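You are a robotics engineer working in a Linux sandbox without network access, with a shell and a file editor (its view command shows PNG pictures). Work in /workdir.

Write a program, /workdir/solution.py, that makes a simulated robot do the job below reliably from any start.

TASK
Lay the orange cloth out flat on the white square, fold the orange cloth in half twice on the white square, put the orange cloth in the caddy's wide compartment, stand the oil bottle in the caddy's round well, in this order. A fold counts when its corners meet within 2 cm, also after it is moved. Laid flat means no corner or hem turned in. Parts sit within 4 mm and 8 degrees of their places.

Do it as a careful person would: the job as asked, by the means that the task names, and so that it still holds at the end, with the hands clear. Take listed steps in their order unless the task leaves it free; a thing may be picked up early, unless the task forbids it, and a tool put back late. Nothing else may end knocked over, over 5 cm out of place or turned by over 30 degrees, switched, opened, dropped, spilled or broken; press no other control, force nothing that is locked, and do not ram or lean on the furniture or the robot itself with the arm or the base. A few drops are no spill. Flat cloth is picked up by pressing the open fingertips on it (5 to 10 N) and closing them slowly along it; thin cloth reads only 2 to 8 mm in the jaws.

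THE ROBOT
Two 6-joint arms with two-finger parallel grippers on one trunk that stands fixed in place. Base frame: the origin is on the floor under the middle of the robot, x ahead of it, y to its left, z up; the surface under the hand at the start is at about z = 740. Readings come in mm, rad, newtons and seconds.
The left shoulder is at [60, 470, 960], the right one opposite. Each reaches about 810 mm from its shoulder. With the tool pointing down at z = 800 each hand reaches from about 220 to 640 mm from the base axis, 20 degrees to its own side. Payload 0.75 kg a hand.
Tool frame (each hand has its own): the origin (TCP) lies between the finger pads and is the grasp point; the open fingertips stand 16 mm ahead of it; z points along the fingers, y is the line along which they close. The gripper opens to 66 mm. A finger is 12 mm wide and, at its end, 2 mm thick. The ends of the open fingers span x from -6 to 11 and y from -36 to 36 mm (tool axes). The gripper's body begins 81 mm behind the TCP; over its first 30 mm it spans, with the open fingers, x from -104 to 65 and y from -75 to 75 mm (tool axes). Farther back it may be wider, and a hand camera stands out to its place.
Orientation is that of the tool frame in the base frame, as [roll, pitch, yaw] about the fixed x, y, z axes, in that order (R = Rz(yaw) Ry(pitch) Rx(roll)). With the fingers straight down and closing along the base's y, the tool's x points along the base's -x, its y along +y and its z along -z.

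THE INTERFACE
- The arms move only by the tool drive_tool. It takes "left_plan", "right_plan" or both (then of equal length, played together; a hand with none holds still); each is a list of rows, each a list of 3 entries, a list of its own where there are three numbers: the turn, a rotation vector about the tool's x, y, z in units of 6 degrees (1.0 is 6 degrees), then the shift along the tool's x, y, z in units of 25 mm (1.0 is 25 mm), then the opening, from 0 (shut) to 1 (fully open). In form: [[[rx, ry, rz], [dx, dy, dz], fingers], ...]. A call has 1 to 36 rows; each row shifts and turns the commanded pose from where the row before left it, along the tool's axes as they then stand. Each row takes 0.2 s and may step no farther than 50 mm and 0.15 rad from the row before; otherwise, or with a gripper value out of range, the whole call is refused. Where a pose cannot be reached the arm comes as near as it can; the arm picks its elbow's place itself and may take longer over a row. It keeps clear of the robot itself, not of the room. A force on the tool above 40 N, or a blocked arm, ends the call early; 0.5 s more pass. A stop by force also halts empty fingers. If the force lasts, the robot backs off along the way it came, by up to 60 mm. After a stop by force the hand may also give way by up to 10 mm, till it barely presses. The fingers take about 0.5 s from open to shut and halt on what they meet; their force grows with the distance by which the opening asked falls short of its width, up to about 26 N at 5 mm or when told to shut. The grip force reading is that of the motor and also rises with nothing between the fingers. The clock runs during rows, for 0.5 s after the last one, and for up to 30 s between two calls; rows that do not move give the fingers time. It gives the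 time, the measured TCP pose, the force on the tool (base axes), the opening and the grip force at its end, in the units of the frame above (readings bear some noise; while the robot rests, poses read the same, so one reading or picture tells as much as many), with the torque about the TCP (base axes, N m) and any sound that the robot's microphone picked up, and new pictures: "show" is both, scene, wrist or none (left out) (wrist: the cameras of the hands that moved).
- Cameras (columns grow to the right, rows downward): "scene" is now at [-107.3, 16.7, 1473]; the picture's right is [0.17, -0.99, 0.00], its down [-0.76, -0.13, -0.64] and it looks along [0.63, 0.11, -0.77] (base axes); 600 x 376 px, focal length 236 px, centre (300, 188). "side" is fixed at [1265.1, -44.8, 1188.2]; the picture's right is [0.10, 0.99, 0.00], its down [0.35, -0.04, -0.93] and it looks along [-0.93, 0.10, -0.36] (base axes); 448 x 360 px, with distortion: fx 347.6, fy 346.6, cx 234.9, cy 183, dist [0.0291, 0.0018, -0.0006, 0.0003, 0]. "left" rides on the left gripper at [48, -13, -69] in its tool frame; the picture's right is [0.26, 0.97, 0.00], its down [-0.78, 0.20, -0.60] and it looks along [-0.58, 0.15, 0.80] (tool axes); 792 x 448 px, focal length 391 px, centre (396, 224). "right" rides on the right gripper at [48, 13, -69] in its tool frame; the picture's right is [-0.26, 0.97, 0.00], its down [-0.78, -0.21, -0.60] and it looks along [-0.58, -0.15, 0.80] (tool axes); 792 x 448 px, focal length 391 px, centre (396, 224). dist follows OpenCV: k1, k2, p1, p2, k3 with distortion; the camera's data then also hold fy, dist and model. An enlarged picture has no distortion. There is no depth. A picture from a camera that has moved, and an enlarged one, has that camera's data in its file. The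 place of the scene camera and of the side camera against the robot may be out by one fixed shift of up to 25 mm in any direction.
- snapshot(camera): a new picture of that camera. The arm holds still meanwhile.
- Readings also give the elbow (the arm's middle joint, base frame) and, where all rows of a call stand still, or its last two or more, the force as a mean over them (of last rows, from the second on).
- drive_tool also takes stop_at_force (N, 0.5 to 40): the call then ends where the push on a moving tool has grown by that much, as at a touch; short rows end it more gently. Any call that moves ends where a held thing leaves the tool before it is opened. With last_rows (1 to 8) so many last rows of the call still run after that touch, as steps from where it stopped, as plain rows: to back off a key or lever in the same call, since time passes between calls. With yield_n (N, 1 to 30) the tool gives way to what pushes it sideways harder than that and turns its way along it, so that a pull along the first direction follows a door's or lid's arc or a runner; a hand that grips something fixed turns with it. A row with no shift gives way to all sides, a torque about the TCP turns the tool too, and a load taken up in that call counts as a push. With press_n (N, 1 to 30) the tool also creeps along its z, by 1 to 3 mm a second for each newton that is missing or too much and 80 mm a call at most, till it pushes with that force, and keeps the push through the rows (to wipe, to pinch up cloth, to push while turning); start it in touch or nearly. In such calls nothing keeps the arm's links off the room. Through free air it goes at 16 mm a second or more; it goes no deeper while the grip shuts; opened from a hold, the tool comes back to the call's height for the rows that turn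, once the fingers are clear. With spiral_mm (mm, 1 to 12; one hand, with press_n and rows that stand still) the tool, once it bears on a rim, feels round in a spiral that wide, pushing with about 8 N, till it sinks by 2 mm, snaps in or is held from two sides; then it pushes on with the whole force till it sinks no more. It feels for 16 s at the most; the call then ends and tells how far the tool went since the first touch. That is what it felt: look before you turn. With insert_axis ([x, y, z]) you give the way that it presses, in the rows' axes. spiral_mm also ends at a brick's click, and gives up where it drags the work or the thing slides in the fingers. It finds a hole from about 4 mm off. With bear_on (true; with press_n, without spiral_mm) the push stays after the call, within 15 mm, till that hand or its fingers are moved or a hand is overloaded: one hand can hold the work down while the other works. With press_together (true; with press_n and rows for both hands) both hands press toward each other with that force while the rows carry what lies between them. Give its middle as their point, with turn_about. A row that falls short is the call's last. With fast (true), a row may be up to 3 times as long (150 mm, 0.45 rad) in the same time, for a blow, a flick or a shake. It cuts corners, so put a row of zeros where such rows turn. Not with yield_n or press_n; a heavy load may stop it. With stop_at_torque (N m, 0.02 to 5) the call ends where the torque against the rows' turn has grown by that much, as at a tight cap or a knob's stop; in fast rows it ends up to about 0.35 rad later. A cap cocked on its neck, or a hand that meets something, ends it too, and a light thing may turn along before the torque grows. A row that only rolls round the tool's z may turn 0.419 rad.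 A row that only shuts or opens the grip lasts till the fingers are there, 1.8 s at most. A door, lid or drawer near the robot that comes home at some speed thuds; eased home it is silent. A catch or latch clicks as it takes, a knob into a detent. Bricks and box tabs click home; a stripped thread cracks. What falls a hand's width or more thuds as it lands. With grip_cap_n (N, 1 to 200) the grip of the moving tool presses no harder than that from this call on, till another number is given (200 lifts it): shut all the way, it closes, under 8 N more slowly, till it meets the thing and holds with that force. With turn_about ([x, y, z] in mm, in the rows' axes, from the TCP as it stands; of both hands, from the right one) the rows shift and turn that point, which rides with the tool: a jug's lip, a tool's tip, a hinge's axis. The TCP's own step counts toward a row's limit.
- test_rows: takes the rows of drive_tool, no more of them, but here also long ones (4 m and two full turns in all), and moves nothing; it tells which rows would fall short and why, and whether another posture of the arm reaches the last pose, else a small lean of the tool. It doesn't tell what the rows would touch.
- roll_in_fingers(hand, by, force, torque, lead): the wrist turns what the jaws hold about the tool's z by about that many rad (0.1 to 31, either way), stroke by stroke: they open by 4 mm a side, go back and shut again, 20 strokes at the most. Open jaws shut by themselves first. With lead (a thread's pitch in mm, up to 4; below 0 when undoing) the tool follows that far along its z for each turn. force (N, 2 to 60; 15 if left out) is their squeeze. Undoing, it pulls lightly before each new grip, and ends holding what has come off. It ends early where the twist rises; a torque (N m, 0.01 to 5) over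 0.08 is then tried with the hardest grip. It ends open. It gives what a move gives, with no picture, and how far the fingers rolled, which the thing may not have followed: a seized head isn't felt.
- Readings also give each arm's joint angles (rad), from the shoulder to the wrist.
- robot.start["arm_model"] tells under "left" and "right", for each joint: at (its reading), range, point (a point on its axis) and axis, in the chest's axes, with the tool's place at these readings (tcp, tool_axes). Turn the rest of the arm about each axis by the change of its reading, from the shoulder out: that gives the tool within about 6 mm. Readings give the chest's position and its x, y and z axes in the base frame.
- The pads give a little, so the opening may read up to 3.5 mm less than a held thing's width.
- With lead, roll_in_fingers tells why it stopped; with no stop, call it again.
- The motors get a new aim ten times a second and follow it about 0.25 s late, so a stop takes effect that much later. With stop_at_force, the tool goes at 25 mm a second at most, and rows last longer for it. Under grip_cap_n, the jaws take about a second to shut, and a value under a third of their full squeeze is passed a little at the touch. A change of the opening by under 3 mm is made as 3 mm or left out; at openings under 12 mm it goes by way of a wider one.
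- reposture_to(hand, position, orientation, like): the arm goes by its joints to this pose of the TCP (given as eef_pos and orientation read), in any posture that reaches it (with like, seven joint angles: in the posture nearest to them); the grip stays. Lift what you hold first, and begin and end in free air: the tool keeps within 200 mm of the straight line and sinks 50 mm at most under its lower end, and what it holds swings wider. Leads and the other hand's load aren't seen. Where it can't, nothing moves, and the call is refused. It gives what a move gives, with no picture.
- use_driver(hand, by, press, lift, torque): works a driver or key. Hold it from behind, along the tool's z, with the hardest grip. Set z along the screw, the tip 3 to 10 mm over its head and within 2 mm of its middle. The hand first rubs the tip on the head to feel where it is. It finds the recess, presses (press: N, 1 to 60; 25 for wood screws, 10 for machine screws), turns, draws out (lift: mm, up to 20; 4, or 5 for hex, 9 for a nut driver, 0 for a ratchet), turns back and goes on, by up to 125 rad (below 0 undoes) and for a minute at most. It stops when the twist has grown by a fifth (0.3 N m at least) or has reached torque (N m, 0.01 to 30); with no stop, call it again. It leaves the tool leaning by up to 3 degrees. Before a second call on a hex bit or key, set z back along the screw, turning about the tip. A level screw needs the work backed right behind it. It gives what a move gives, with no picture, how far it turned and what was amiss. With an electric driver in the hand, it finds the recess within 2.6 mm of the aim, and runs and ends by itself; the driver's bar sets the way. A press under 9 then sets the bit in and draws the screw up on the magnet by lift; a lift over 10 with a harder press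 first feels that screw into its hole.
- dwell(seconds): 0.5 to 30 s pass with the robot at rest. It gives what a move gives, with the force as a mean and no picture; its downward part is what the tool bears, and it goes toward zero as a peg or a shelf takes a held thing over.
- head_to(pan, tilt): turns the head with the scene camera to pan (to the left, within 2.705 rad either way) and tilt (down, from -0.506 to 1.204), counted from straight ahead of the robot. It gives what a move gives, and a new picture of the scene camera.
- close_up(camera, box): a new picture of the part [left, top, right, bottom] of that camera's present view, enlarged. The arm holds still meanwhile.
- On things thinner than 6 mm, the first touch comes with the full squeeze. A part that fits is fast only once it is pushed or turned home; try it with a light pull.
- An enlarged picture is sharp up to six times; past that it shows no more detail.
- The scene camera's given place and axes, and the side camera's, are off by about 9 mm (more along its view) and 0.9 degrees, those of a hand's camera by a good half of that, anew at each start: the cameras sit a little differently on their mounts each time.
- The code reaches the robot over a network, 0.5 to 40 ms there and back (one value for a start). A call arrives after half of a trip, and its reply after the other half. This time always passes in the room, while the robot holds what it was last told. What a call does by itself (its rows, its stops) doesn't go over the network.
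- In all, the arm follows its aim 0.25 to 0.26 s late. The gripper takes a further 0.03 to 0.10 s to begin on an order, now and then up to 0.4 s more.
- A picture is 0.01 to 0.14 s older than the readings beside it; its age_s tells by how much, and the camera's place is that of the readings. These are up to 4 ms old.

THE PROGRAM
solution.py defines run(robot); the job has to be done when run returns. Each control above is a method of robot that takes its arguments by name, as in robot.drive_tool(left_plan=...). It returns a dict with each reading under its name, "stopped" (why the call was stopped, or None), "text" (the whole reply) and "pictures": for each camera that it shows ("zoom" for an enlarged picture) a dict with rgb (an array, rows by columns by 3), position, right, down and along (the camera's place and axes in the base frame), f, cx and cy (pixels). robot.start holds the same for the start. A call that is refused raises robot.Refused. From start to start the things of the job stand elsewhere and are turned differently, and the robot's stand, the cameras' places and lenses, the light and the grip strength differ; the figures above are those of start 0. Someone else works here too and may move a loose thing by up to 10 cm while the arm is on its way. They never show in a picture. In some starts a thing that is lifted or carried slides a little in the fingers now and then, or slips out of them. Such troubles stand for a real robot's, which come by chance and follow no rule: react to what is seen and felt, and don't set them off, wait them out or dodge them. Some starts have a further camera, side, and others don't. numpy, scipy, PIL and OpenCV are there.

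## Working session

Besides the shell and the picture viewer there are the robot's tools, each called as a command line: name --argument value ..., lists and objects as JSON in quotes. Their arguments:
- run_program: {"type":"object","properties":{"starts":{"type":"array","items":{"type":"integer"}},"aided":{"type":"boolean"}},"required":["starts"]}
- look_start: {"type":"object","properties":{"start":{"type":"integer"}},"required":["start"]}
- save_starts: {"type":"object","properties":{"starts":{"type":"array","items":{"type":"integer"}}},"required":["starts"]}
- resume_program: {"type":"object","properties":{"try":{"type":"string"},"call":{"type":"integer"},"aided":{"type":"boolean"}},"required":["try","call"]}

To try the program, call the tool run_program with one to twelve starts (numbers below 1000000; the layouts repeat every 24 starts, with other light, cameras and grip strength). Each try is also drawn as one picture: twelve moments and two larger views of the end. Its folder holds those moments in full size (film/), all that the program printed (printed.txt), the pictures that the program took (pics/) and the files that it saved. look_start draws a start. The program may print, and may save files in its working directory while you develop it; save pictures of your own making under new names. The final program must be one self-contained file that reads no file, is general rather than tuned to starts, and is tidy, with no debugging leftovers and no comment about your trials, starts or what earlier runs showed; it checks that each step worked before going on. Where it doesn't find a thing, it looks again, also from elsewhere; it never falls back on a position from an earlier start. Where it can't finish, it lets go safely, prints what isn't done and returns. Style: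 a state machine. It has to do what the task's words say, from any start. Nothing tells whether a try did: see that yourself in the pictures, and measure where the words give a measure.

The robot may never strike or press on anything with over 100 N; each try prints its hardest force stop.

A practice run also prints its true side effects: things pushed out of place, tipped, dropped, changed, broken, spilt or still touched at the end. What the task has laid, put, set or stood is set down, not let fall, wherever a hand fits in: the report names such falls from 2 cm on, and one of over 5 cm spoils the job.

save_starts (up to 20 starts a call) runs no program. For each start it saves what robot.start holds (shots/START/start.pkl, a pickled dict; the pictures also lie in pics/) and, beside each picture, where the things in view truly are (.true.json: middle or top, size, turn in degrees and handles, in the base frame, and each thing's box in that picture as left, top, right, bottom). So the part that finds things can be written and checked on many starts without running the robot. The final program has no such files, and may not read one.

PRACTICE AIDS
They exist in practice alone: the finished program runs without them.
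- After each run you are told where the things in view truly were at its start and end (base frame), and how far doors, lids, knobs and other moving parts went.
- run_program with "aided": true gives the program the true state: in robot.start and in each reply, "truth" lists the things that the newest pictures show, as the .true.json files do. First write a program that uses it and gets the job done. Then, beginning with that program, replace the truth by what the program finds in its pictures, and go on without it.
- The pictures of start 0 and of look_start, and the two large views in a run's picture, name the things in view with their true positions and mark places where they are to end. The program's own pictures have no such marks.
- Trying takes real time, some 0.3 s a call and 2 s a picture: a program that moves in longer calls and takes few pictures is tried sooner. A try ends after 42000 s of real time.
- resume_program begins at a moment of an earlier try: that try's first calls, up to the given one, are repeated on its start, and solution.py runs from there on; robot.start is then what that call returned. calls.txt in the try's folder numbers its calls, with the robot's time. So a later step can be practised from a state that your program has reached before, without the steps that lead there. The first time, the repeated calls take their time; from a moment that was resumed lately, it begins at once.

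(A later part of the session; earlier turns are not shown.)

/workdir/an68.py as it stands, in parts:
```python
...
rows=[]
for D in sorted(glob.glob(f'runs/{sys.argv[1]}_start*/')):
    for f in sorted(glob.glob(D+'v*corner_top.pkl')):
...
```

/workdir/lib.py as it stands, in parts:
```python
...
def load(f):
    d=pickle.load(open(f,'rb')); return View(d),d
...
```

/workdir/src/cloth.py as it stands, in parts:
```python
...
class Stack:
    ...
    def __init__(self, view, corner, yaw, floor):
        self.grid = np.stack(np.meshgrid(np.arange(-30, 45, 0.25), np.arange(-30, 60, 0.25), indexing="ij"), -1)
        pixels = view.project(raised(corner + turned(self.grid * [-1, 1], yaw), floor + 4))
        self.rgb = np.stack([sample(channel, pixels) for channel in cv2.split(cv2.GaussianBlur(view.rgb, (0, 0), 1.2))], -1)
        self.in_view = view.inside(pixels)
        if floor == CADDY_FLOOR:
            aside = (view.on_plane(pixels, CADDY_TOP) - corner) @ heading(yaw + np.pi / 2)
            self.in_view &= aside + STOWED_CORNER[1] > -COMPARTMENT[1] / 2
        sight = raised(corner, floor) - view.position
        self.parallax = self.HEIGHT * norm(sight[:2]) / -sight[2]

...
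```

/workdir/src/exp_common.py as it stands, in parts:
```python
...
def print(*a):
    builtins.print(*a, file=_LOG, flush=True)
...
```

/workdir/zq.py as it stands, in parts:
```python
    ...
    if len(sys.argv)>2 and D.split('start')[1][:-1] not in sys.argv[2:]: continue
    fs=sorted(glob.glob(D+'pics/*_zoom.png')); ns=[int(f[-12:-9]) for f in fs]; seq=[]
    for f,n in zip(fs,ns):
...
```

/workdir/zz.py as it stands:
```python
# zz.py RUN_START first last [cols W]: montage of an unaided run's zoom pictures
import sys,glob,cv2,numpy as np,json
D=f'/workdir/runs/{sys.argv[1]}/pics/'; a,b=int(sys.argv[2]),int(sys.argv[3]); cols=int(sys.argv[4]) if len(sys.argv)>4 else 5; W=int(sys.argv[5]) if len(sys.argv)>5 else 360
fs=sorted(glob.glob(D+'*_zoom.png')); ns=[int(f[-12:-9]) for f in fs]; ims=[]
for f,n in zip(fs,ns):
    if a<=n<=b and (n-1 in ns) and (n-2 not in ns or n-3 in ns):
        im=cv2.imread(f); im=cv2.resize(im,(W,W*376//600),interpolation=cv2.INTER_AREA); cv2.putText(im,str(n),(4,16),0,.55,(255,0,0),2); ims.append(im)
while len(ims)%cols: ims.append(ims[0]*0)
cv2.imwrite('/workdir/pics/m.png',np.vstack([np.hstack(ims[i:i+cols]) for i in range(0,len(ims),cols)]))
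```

View /workdir/pics/m221.png

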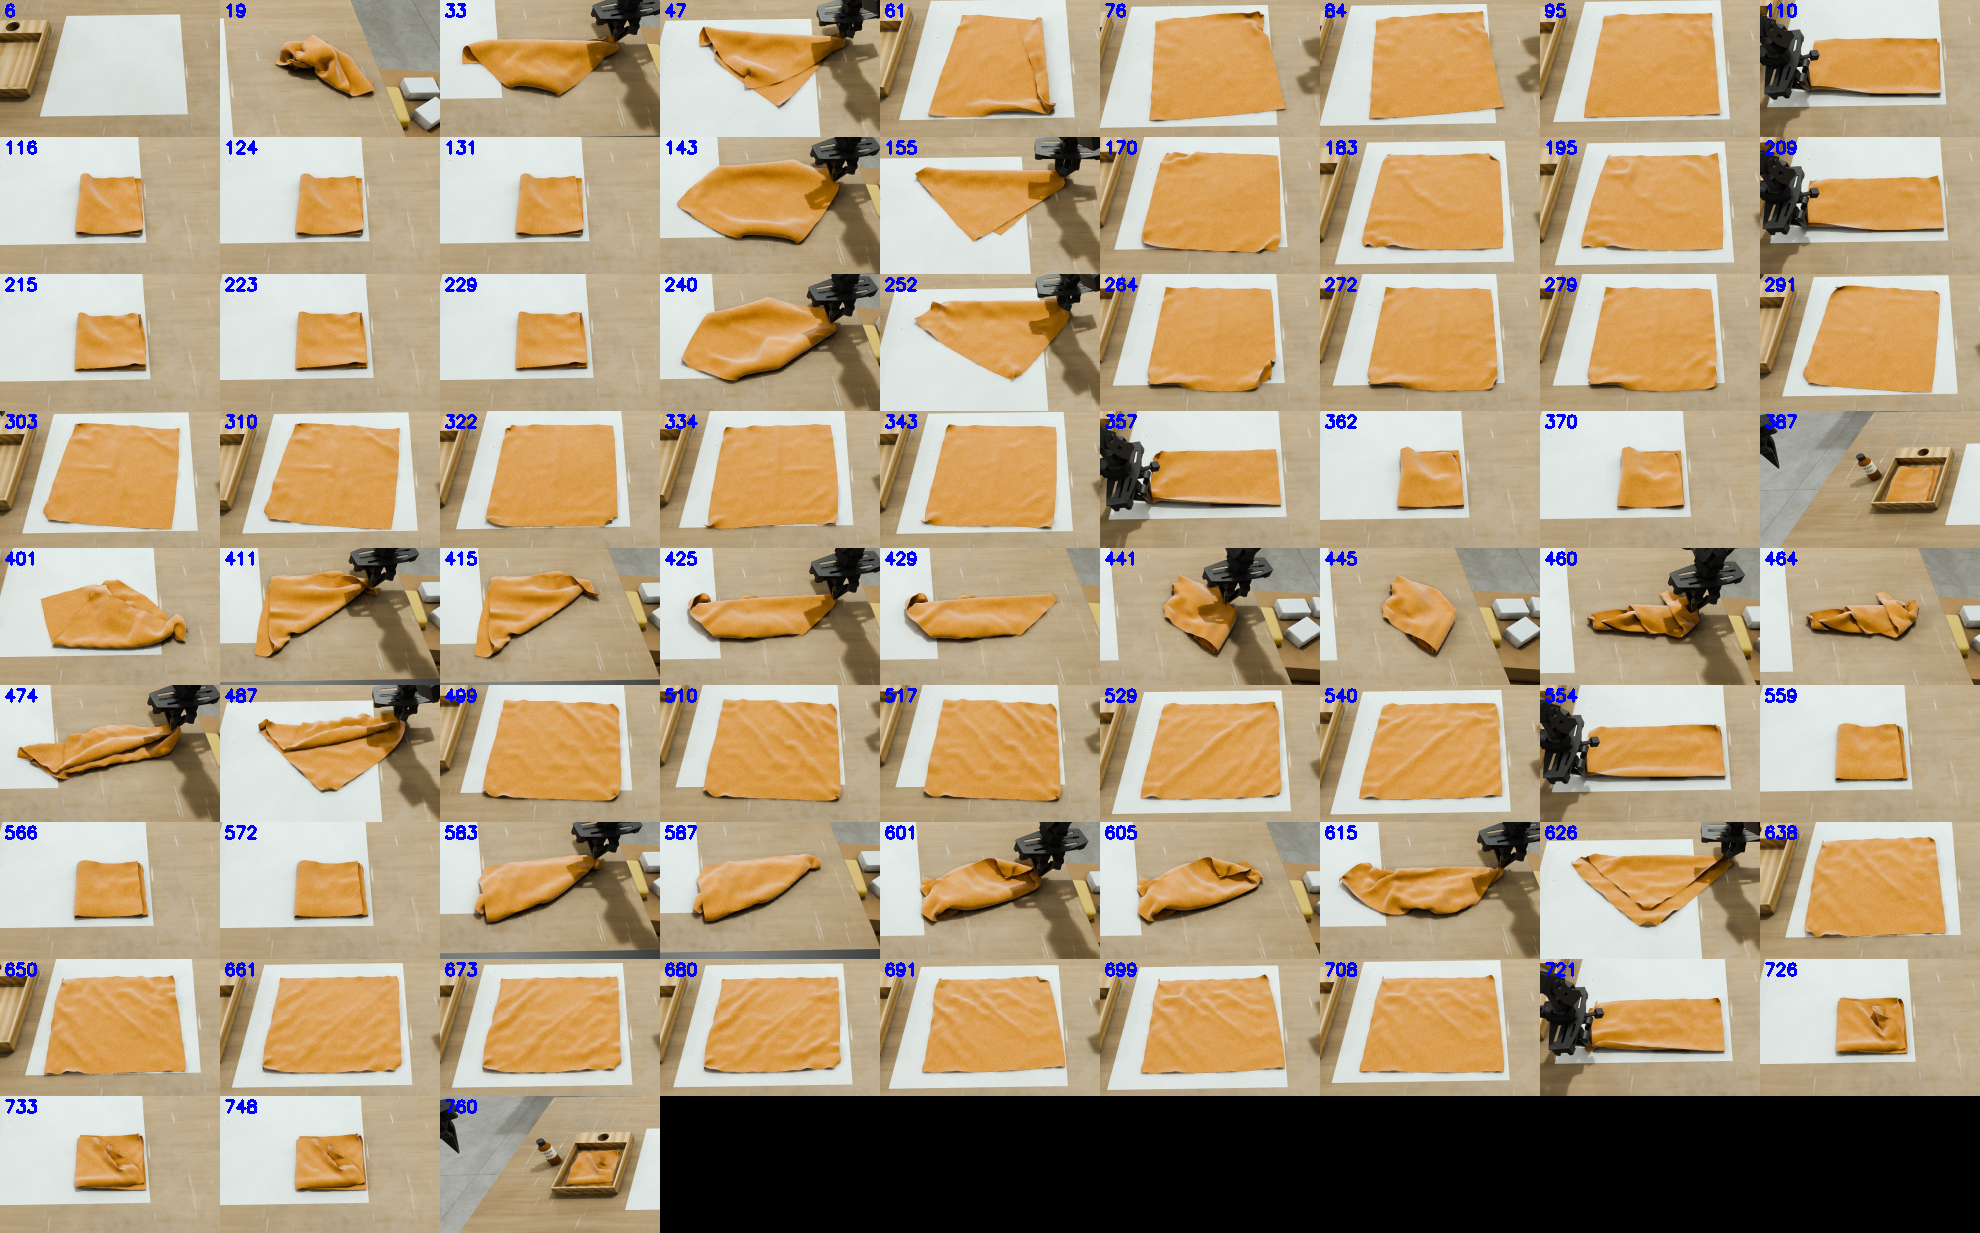

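View /workdir/pics/m224.png

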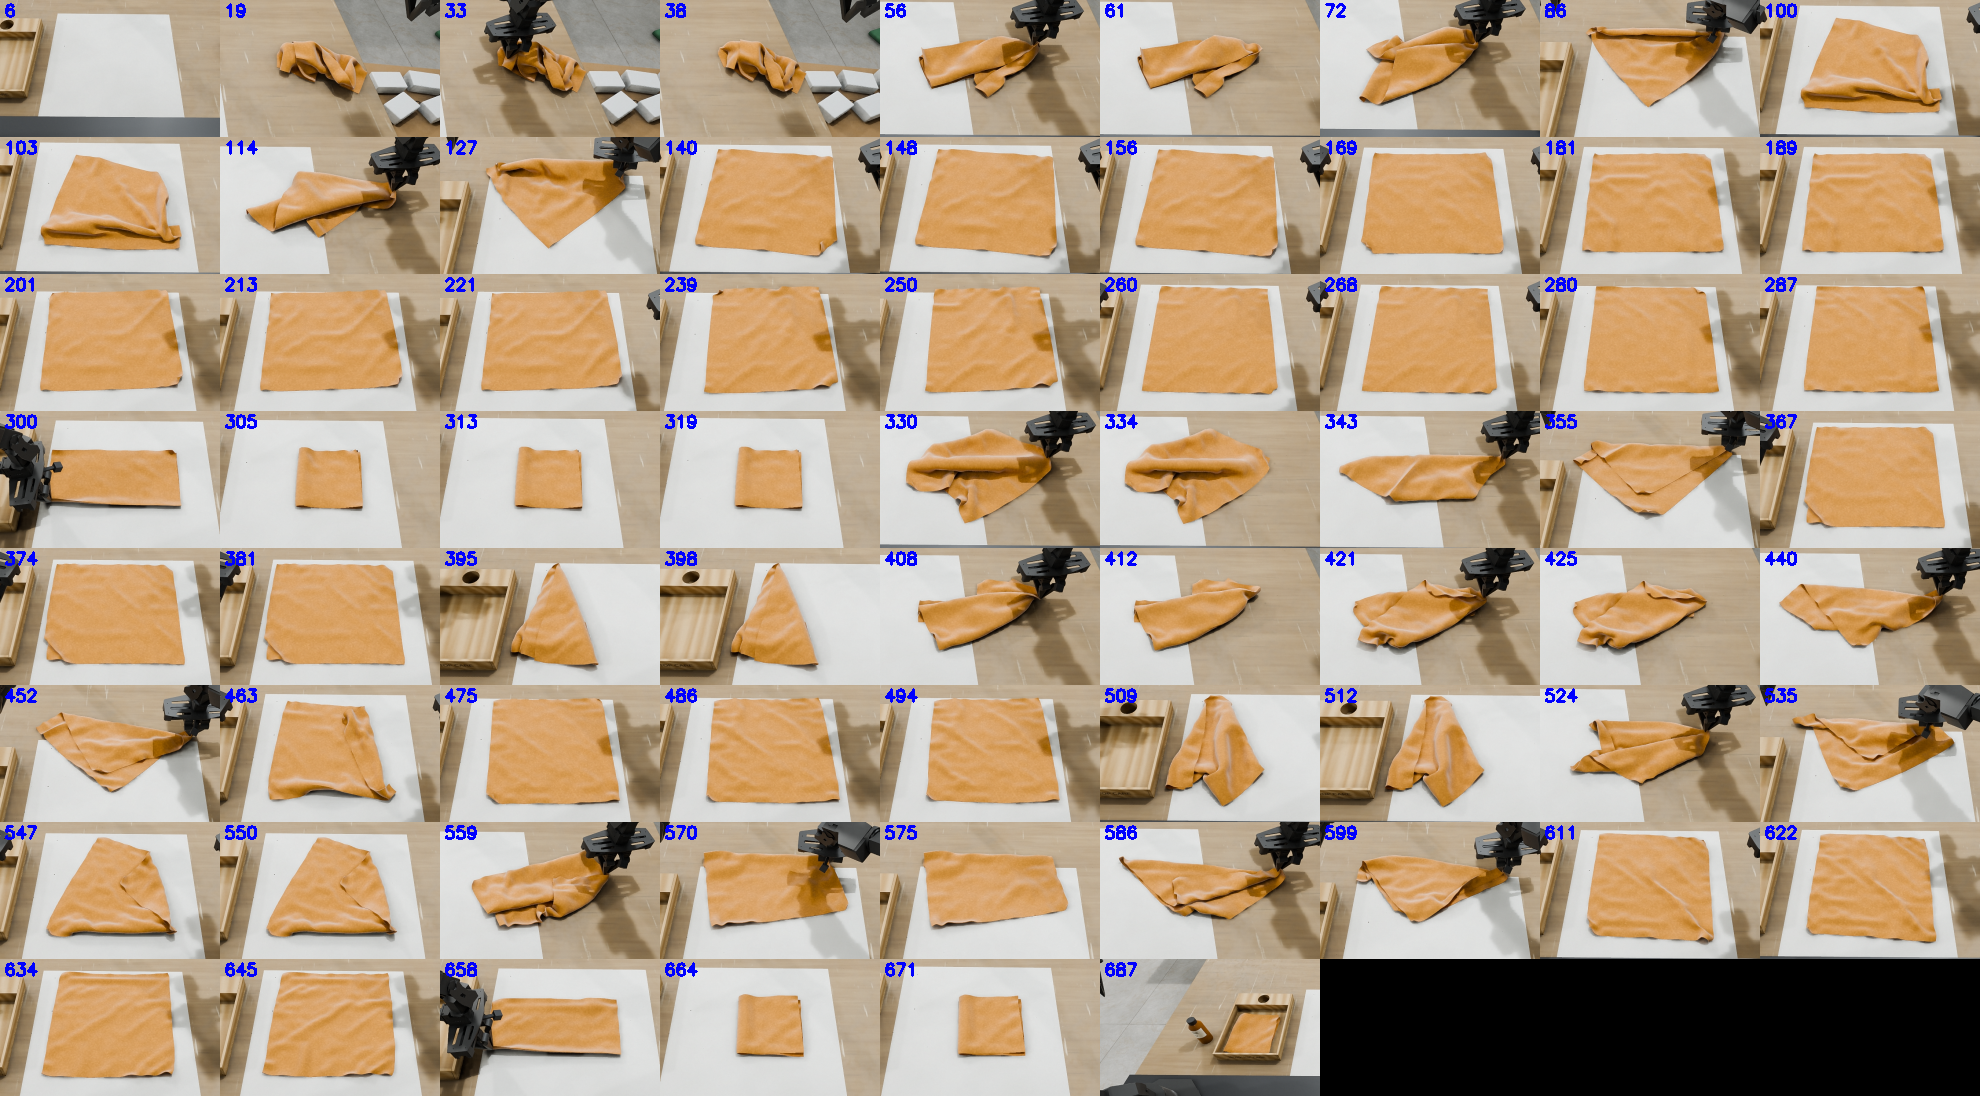

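```bash
cd /workdir; cat > an114.py <<'E'
# an114.py RUN: every wrist close-up of a stack in an unaided run
import sys,glob,cv2,numpy as np,json
ims=[]
for D in sorted(glob.glob(f'runs/{sys.argv[1]}_start*/')):
    if len(sys.argv)>2 and D.split('start')[1][:-1] not in sys.argv[2:]: continue
    for f in sorted(glob.glob(D+'pics/*_zoom.png')):
        c=json.load(open(f[:-3]+'json'))
        if c['position'][2]<920 and c['along'][2]<-.5:
            im=cv2.resize(cv2.imread(f),(330,207),interpolation=cv2.INTER_AREA)
            cv2.putText(im,D.split('start')[1][:-1]+':'+f[-12:-9],(4,16),0,.55,(255,0,0),2); ims.append(im)
print(len(ims))
while len(ims)%6: ims.append(ims[0]*0)
cv2.imwrite('pics/m.png',np.vstack([np.hstack(ims[i:i+6]) for i in range(0,len(ims),6)]))
E
python3 an114.py 072; cp pics/m.png pics/m_close.png; python3 zz.py 072_start218 100 400 6 330; cp pics/m.png pics/a.png; python3 zz.py 072_start219 60 400 6 330; python3 - <<'E'
import cv2,numpy as np
a,b=cv2.imread('/workdir/pics/a.png'),cv2.imread('/workdir/pics/m.png')
r=[cv2.resize(cv2.imread('/workdir/runs/072_start224/pics/%d_zoom.png'%n),(660,414)) for n in (645,658,671)]
cv2.imwrite('/workdir/pics/m_rest.png',np.vstack([a,b,np.hstack(r)]))
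E
```

```text
30
```

View /workdir/pics/m_close.png

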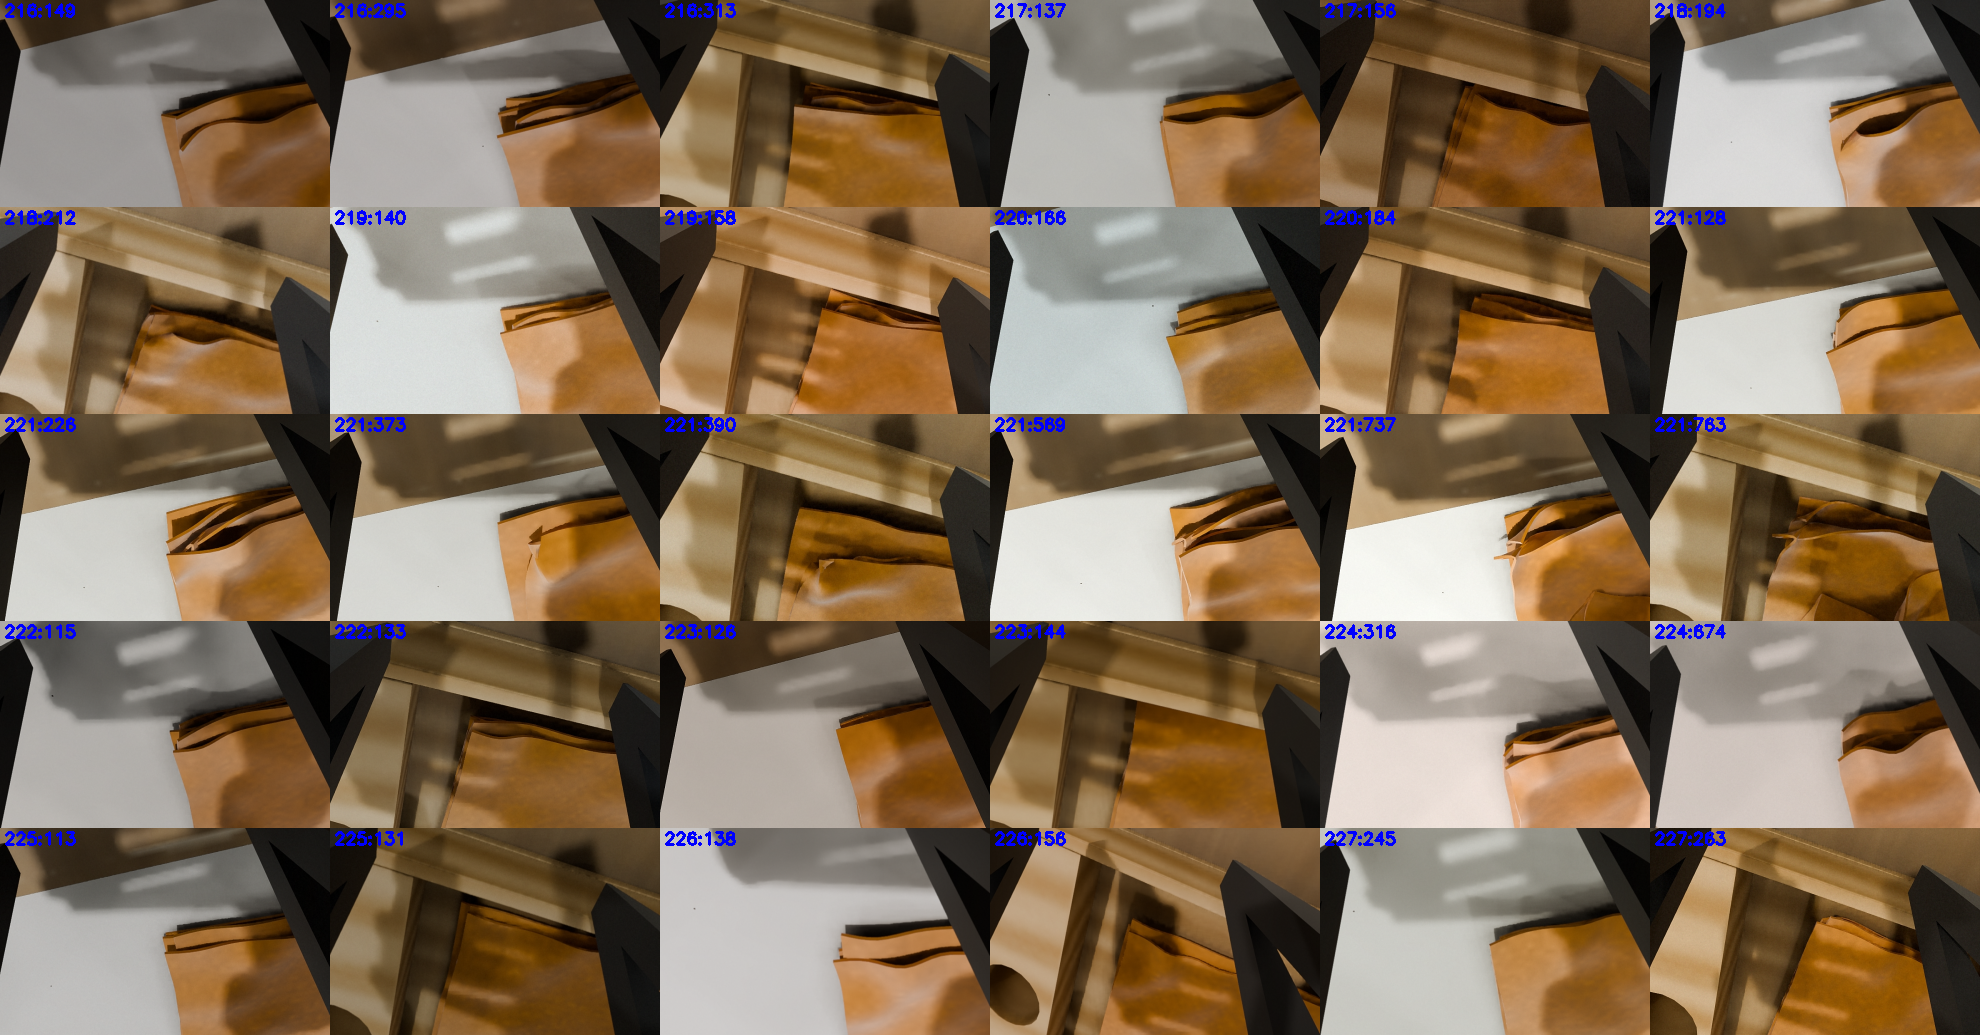

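View /workdir/pics/m_rest.png

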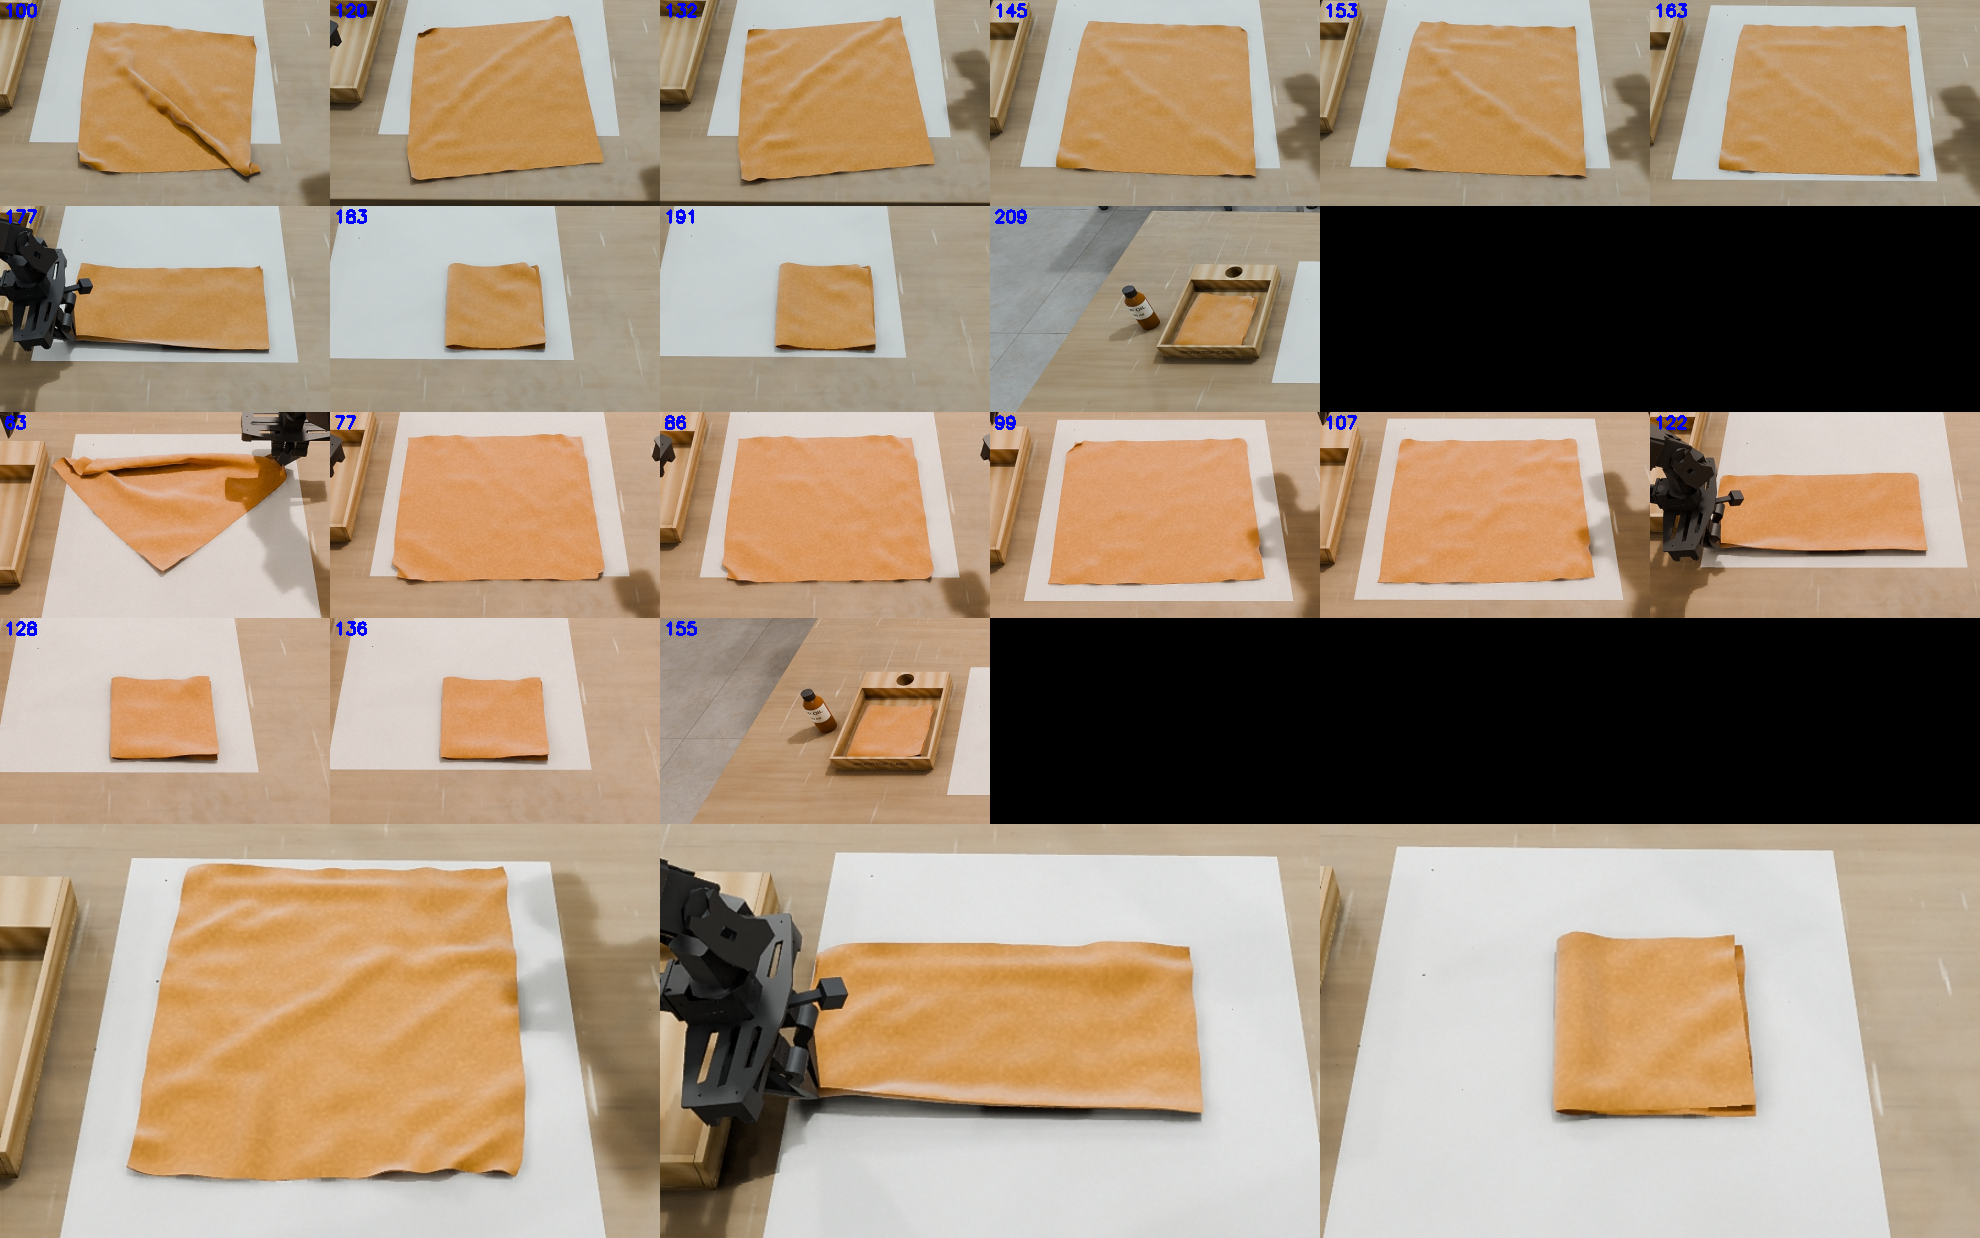

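```bash
cd /workdir; cat lib.py; cat src/vision.py
```

```text
import pickle,glob,sys
exec(open('/workdir/src/base.py').read()+open('/workdir/src/vision.py').read()+open('/workdir/src/cloth.py').read()+open('/workdir/src/things.py').read())
np.set_printoptions(precision=1,suppress=True,linewidth=200)
def load(f):
    d=pickle.load(open(f,'rb')); return View(d),d
def rect(v,c,size,z,k=2.0):
    g=np.stack(np.meshgrid(np.arange(size[0]/2,-size[0]/2,-1/k),np.arange(size[1]/2,-size[1]/2,-1/k),indexing='ij'),-1)+c
    p=v.project(raised(g,z)).astype(np.float32)
    return cv2.remap(v.rgb,p[...,0],p[...,1],cv2.INTER_LINEAR).astype(np.uint8)[...,::-1].copy()
def sheet(ims,c,out='/workdir/pics/m.png'):
    h=max(i.shape[0] for i in ims); w=max(i.shape[1] for i in ims)
    W=np.zeros((h*((len(ims)+c-1)//c),w*c,3),np.uint8)
    for k,i in enumerate(ims): W[k//c*h:k//c*h+i.shape[0],k%c*w:k%c*w+i.shape[1]]=i
    cv2.imwrite(out,W)
def tru(d,name):
    return next((t for t in d['truth'] or [] if name in t['name']),None)


# ---------------------------------------------------------------- pictures

class View:
    """A picture with the place and axes of its camera."""

    def __init__(self, picture):
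        self.rgb = np.asarray(picture["rgb"], np.float32)
        self.position = np.array(picture["position"], float)
        u, _, vt = np.linalg.svd(np.column_stack([picture[k] for k in ("right", "down", "along")]))
        self.axes = u @ vt
        self.f = float(picture["f"])
        self.centre = np.array([picture["cx"], picture["cy"]], float) - 0.5
        self.size = np.array(self.rgb.shape[1::-1])

    def placed(self, position, axes):
        other = copy.copy(self)
        other.position, other.axes = position, axes
        return other

    def project(self, points):
        local = (np.asarray(points, float) - self.position) @ self.axes
        return self.centre + self.f * local[..., :2] / np.maximum(local[..., 2:], 1.0)

    def rays(self, pixels):
        flat = (np.asarray(pixels, float) - self.centre) / self.f
        return np.concatenate([flat, np.ones_like(flat[..., :1])], -1) @ self.axes.T

    def on_plane(self, pixels, z):
        rays = self.rays(pixels)
        return self.position[:2] + rays[..., :2] * (z - self.position[2]) / np.minimum(rays[..., 2:], -1e-3)

    def inside(self, pixels, margin=0):
        return np.all((pixels >= margin) & (pixels <= self.size - 1 - margin), -1)

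    def clear_of_stand(self, pixels):
        return self.on_plane(pixels, STAND_TOP)[..., 0] > STAND_FRONT

    def region(self, corners):
        """The pixels that a flat convex outline covers."""
        corners = np.asarray(corners, float)
        rim = np.concatenate([np.linspace(a, b, 20) for a, b in zip(corners, np.roll(corners, -1, 0))])
        rim = rim[(rim - self.position) @ self.axes[:, 2] > 20]
        mask = np.zeros(self.rgb.shape[:2], np.uint8)
        if len(rim) > 2:
            cv2.fillConvexPoly(mask, cv2.convexHull(np.round(self.project(rim)).astype(np.int32)), 1)
        return mask > 0


def sample(image, pixels):
    pixels = np.asarray(pixels, float)
    return ndimage.map_coordinates(image, [pixels[..., 1], pixels[..., 0]], order=1, mode="nearest")


def warmth(rgb):
    return (rgb[..., 0] - rgb[..., 2]) / (rgb[..., 0] + rgb[..., 2] + 6.0)


def square_rim(view, middle, slack=90.0, z=TABLE):
    """Pixels on the border between the white square and the wood."""
    rgb = cv2.GaussianBlur(view.rgb, (0, 0), 1.0)
    warm, blue = warmth(rgb), rgb[..., 2]
    core = view.region(raised(rectangle(middle, SQUARE - 120), z))
    if core.sum() < 200:
        return np.zeros((0, 2))
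    level = np.percentile(blue[core], 85)
    white = np.median(warm[core & (blue > 0.8 * level)])
    around = view.region(raised(rectangle(middle, SQUARE + 250), z)) & (warm > white + 0.05) & (blue > 0.3 * level)
    if around.sum() < 200:
        return np.zeros((0, 2))
    wood = np.median(warm[around])
    pale = (warm < (white + wood) / 2) & (blue > 0.45 * level)
    labels, count = ndimage.label(cv2.morphologyEx(pale.astype(np.uint8), cv2.MORPH_OPEN, np.ones((5, 5))))
    mask = labels == 1 + np.argmax(np.bincount(labels[core], minlength=count + 2)[1:])
    outlines, _ = cv2.findContours(mask.astype(np.uint8), cv2.RETR_EXTERNAL, cv2.CHAIN_APPROX_NONE)
    if not outlines:
        return np.zeros((0, 2))
    pixels = max(outlines, key=len)[::4, 0].astype(float)
    near_rim = np.abs(np.abs(view.on_plane(pixels, z) - middle[:2]).max(1) - SQUARE / 2) < slack
    pixels = pixels[view.inside(pixels, 8) & near_rim & view.clear_of_stand(pixels)]
    soft = cv2.GaussianBlur(mask.astype(np.float32), (0, 0), 3.0)
    outward = -np.stack([sample(np.gradient(soft, axis=a), pixels) for a in (1, 0)], -1)
    outward /= np.linalg.norm(outward, axis=1, keepdims=True) + 1e-9
    steps = np.linspace(-4, 4, 33)
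    profile = sample(blue, pixels[:, None] + steps[:, None] * outward[:, None])
    share = (profile - profile[:, -1:]) / np.maximum(profile[:, :1] - profile[:, -1:], 1.0)
    edge = pixels + outward * (np.clip(share, 0, 1).mean(1, keepdims=True) - 0.5) * 8.25
    beyond = sample(warm, pixels + 6 * outward)
    good = (np.abs(beyond - wood) < 0.6 * (wood - white)) & (profile[:, -1] > 0.3 * profile[:, 0])
    return edge[good & (profile[:, -1] < 0.92 * profile[:, 0])]


def rim_misfit(view, pixels, middle, yaw, z=TABLE):
    """How many pixels each rim point lies off the nearest side of the square."""
    local = turned(view.on_plane(pixels, z) - middle[:2], -yaw)
    side = np.argmax(np.stack([-local[:, 1], local[:, 0], local[:, 1], -local[:, 0]]), 0)
    corners = raised(rectangle(middle, SQUARE, yaw), z) - view.position
    normals = np.cross(corners, np.roll(corners, -1, 0))
    normals /= np.linalg.norm((normals @ view.axes)[:, :2], axis=1, keepdims=True)
    return view.f * np.sum(view.rays(pixels) * normals[side], 1)


def rough_square(view):
    """The middle of the square from its far and side edges (the robot may hide the near one), or None."""
    step = 5.0
    grid = np.stack(np.meshgrid(np.arange(150, 950, step), np.arange(-500, 500, step), indexing="ij"), -1)
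    pixels = view.project(raised(grid, TABLE))
    blue = np.log(sample(view.rgb[..., 2], pixels) + 10)
    half, contrasts = SQUARE / 2 / step, []
    for size, outward in (((4, 56), (1, 0)), ((56, 4), (0, 1)), ((56, 4), (0, -1))):
        band = ndimage.uniform_filter(blue, size, mode="nearest")
        inner, outer = (ndimage.shift(band, -np.multiply(outward, half + d), order=0, mode="nearest") for d in (-3, 3))
        contrasts.append(np.minimum(inner - outer, 0.8))
    score = np.min(contrasts, 0) + 0.2 * np.mean(contrasts, 0)
    best = np.unravel_index(np.argmax(score), score.shape)
    return grid[best] if np.min(contrasts, 0)[best] > 0.06 else None


def finger_corners(views):
    """The pixels of the open fingertips' top corners, from what stays dark in all of a hand's pictures."""
    grey = np.max([view.rgb.mean(2) for view in views], 0)
    rows, columns = np.indices(grey.shape)
    corners = []
    for expected in views[0].project(FINGER_CORNERS):
        window = np.hypot(columns - expected[0], rows - expected[1]) < 85
        dark = window & (grey < 0.45 * np.percentile(grey[window], 80))
        labels, count = ndimage.label(cv2.morphologyEx(dark.astype(np.uint8), cv2.MORPH_OPEN, np.ones((3, 3))))
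        if not count:
            return None
        pixels = np.argwhere(labels == 1 + np.argmax(np.bincount(labels.ravel())[1:]))[:, ::-1]
        height = pixels @ unit((0.5 * np.sign(views[0].centre[0] - expected[0]), -1))
        corners.append(pixels[height > height.max() - 1.5].mean(0))
        if norm(corners[-1] - expected) > 75:
            return None
    return np.array(corners)


def robust_fit(misfit, spread, start=None, scales=(20.0, 3.0, 0.7)):
    """Least squares that shrugs off stray points; spread is how far each unknown is expected to stray."""
    x = np.zeros(len(spread)) if start is None else start
    for scale in scales:
        def residuals(x):
            off = misfit(x)
            return np.concatenate([np.sign(off) * scale * np.sqrt(np.log1p((off / scale) ** 2)), x / spread])
        x = optimize.least_squares(residuals, x, x_scale=spread, method="lm", max_nfev=25 * len(x), ftol=1e-4).x
    return x


class Eyes:
    """Takes pictures and gives them the true places of their cameras."""

    CAMERA_SPREAD = np.array([12.0, 12.0, 16.0, 0.015, 0.015, 0.015])
    ARM_SPREAD = np.array([0.02, 0.008, 0.008, 0.06, 0.03, 0.05, 5.0, 5.0, 5.0, 0.01, 0.01, 0.01])

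    def __init__(self, robot, arms):
        self.robot, self.arms = robot, arms
        self.whole = None
        self.mount = {hand: np.zeros(6) for hand in HANDS}

    def turn_head(self, pan, tilt):
        self.arms.last = self.robot.head_to(pan=pan, tilt=tilt)
        self.whole = View(self.arms.last["pictures"]["scene"])

    def close_up(self, camera, whole, points):
        """The part of a camera's view that takes in these points, enlarged."""
        pixels = whole.project(points)
        low = np.clip(np.floor(pixels.min(0)), 0, whole.size - 20)
        high = np.clip(np.ceil(pixels.max(0)), low + 20, whole.size)
        reply = self.robot.close_up(camera=camera, box=[int(v) for v in (*low, *high)])
        return View(reply["pictures"]["zoom"]).placed(whole.position, whole.axes)

    def scene(self, points):
        return self.close_up("scene", self.whole, points)

    def raw_wrist(self, hand):
        """The hand's picture of the last call, with the camera's place in the tool frame and the read pose."""
        view = View(self.arms.last["pictures"][hand])
        tip, axes = self.arms.reading(hand)
        local = view.placed(axes.T @ (view.position - tip), axes.T @ view.axes)
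        return local, (tip, axes), joint_lines(hand, tip, axes)

    @staticmethod
    def mounted(local, mount):
        return local.placed(local.position + mount[:3], spin(mount[3:]) @ local.axes)

    def true_wrist(self, shot, errors):
        local, pose, lines = shot
        local = self.mounted(local, errors[6:])
        tip, axes = displaced(lines, errors[:6], *pose)
        return local.placed(tip + axes @ local.position, axes @ local.axes)

    def wrist(self, hand):
        return self.true_wrist(self.raw_wrist(hand), np.concatenate([self.arms.offsets[hand], self.mount[hand]]))

    def calibrate(self, middle, scene, shots):
        """Fits the square's place, the joints' offsets and the cameras' mounts to the square's rim.

        Gives the square's middle, or None if the pictures don't agree.
        """
        fingers = {hand: finger_corners([shot[0] for shot in shots[hand]]) for hand in HANDS}
        spread = np.concatenate([[100.0, 100.0, 0.1], self.CAMERA_SPREAD, self.ARM_SPREAD, self.ARM_SPREAD])

        def unpack(x):
            errors = dict(zip(HANDS, (x[9:21], x[21:33])))
            views = [scene.placed(scene.position + x[3:6], spin(x[6:9]) @ scene.axes)]
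            views += [self.true_wrist(shot, errors[hand]) for hand in HANDS for shot in shots[hand]]
            return middle + x[:2], x[2], errors, views

        def misfit(x):
            centre, yaw, errors, views = unpack(x)
            parts = [rim_misfit(view, rim, centre, yaw) * (2.0 if view is views[0] else 0.4)
                     for view, rim in zip(views, rims)]
            for hand in HANDS:
                if fingers[hand] is not None:
                    seen = self.mounted(shots[hand][0][0], errors[hand][6:]).project(FINGER_CORNERS)
                    parts.append(np.repeat((seen - fingers[hand]).ravel() * 0.15, 16))
            return np.concatenate(parts)

        x = np.zeros(len(spread))
        for slack, scales in ((90.0, (20.0, 3.0)), (25.0, (3.0, 0.7))):
            centre, _, _, views = unpack(x)
            rims = [square_rim(view, centre, slack) for view in views]
            x = robust_fit(misfit, spread, x, scales)
        centre, yaw, errors, views = unpack(x)
        fits = [len(rim) > 40 and np.median(np.abs(rim_misfit(view, rim, centre, yaw))) < 2.0
                for view, rim in zip(views, rims)]
        good = [sum(fits[1:1 + len(shots["left"])]), sum(fits[1 + len(shots["left"]):])]
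        if not fits[0] or min(good) < 3:
            return None
        self.whole = self.whole.placed(views[0].position, views[0].axes)
        for hand in HANDS:
            self.arms.offsets[hand], self.mount[hand] = errors[hand][:6], errors[hand][6:]
        return centre
```

```bash
cd /workdir; cat src/things.py | head -90; cat final.sh build.sh; cat runs/072_start221/pics/733_zoom.json; echo; ls runs/0[5-7]*/v*check_quarter.pkl | wc -l; ls runs/0[5-7]*/v*_stowed.pkl | grep -v check | wc -l
```

```text
# ---------------------------------------------------------------- the caddy and the bottle

def arc(radius, z, middle, width, count=16):
    angles = middle + np.linspace(-width / 2, width / 2, count, endpoint=width < 6)
    return raised(radius * heading(angles).T, z)


def edge_contrast(view, image, edge, places, gap):
    """For each place, how much higher the image is inside each point of edge(gap) than outside it."""
    inner, outer = (sample(image, view.project(raised(places, 0.0)[..., None, :] + edge(d))) for d in (-gap, gap))
    return inner - outer


def best_place(score, around, reach):
    """The place within reach where score(places, gap) peaks, searched ever finer, and its score."""
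    peak = 0.0
    for step, gap in ((2.5, 3.0), (0.7, 1.6), (0.2, 0.9)):
        marks = np.arange(-reach, reach + step / 2, step)
        places = around + np.stack(np.meshgrid(marks, marks), -1).reshape(-1, 2)
        scores = score(places, gap)
        around, reach, peak = places[np.argmax(scores)], 2 * step, max(peak, scores.max())
    return around, peak


def find_well(view, around, reach):
    """The middle of the well's rim: a round hole, darker than the wood all round it."""
    rgb = cv2.GaussianBlur(view.rgb, (0, 0), 0.8)
    dark = -np.log(rgb[..., 1] + 10)

    def score(places, gap):
        contrast = edge_contrast(view, dark, lambda d: arc(WELL / 2 + d, CADDY_TOP, 0.0, 2 * np.pi, 24), places, gap)
        return np.clip(contrast, -0.5, 0.5).mean(1) if gap > 2 else np.clip(contrast, -0.5, 0.9).mean(1)

    place, peak = best_place(score, around, reach)
    return place if peak > 0.33 else None


def caddy_yaw(view, well):
    """The heading from the compartment to the well, from the compartment's rim."""
    light = np.log(cv2.GaussianBlur(view.rgb[..., 1], (0, 0), 0.8) + 10)
    along = np.linspace(-0.45, 0.45, 30)

    def contrast(yaw):
        total = 0.0
        for middle, outward in (((COMPARTMENT[0] / 2, 0), (1, 0)), ((0, COMPARTMENT[1] / 2), (0, 1)),
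                                ((0, -COMPARTMENT[1] / 2), (0, -1))):
            edge = np.add(middle, along[:, None] * turned(outward, np.pi / 2) * COMPARTMENT) - [WELL_TO_COMPARTMENT, 0]
            inner, outer = (sample(light, view.project(raised(well + turned(edge + d * np.array(outward), yaw), CADDY_TOP)))
                            for d in (-2.5, 2.5))
            total += np.clip(outer - inner, -0.3, 0.3).mean()
        return total

    yaws = np.arange(-0.8, 0.8, 0.01)
    return float(yaws[np.argmax(ndimage.uniform_filter1d([contrast(yaw) for yaw in yaws], 3))])


def covered_floor(view, well, yaw):
    """The middles of those ninths of the compartment's central part that are redder than the caddy's wood."""
    logs = np.log(cv2.GaussianBlur(view.rgb, (0, 0), 0.8) + 6)
    red = logs[..., 0] - logs[..., 1]

    def redness(offset, size, z):
        return np.median(red[view.region(raised(rectangle(well + turned(offset, yaw), size, yaw), z))])

    wood = redness([0.0, -60.0], (36.0, 60.0), CADDY_TOP)
    offsets = [(ahead - WELL_TO_COMPARTMENT, left) for ahead in (-36.0, 0.0, 36.0) for left in (-36.0, 0.0, 36.0)]
    return [well + turned(offset, yaw) for offset in offsets if redness(offset, 36.0, CADDY_FLOOR + 5) > wood + 0.06]


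def greyness(view):
    rgb = cv2.GaussianBlur(view.rgb, (0, 0), 0.8)
    colour = rgb[..., 0] - rgb[..., 2]
    return np.interp(colour / max(np.percentile(colour, 75), 10.0), [0.15, 0.6], [1.0, 0.0])


def cap_edge(away, foot):
    """The outline of the bottle's cap for a camera that looks along the heading away."""
    return lambda d: np.vstack([arc(CAP / 2 + d, foot + BOTTLE_HEIGHT, away, np.pi),
                                arc(CAP / 2 + d, foot + BOTTLE_HEIGHT - CAP_HEIGHT, away + np.pi, np.pi)])


def find_bottle(view, around, reach, foot=TABLE, with_body=True):
    """Where the bottle stands, from the outlines of its grey cap and its brown body."""
    grey, brown = greyness(view), np.interp(warmth(cv2.GaussianBlur(view.rgb, (0, 0), 0.8)), [0.35, 0.6], [0.0, 1.0])
    away = bearing(around - view.position[:2])

    def body(d):
        return np.vstack([arc(BOTTLE / 2 + d, foot + height, away, np.pi, 2) for height in (4, 10, 16, 22, 28, 80)])
#!/bin/sh
cd /workdir; cat src/base.py src/vision.py src/cloth.py src/things.py src/handling.py src/grip.py src/job_look.py src/job_flat.py src/job_fold.py src/job_bottle.py src/main.py > solution.py; python3 -m py_compile solution.py
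#!/bin/sh
cd /workdir; cat src/base.py src/vision.py src/cloth.py src/things.py src/handling.py src/grip.py src/job_look.py src/job_flat.py src/job_fold.py src/job_bottle.py src/exp_common.py src/e4.py "$@" > solution.py; python3 -m py_compile solution.py
{"position": [-103.8, 0.1, 1475.6], "right": [0.0002, -1.0, 0.0], "down": [-0.7503, -0.0002, -0.6611], "along": [0.6611, 0.0001, -0.7503], "f": 1059.0, "cx": 323.4, "cy": 71.0, "age_s": 0.047}
295
124
```

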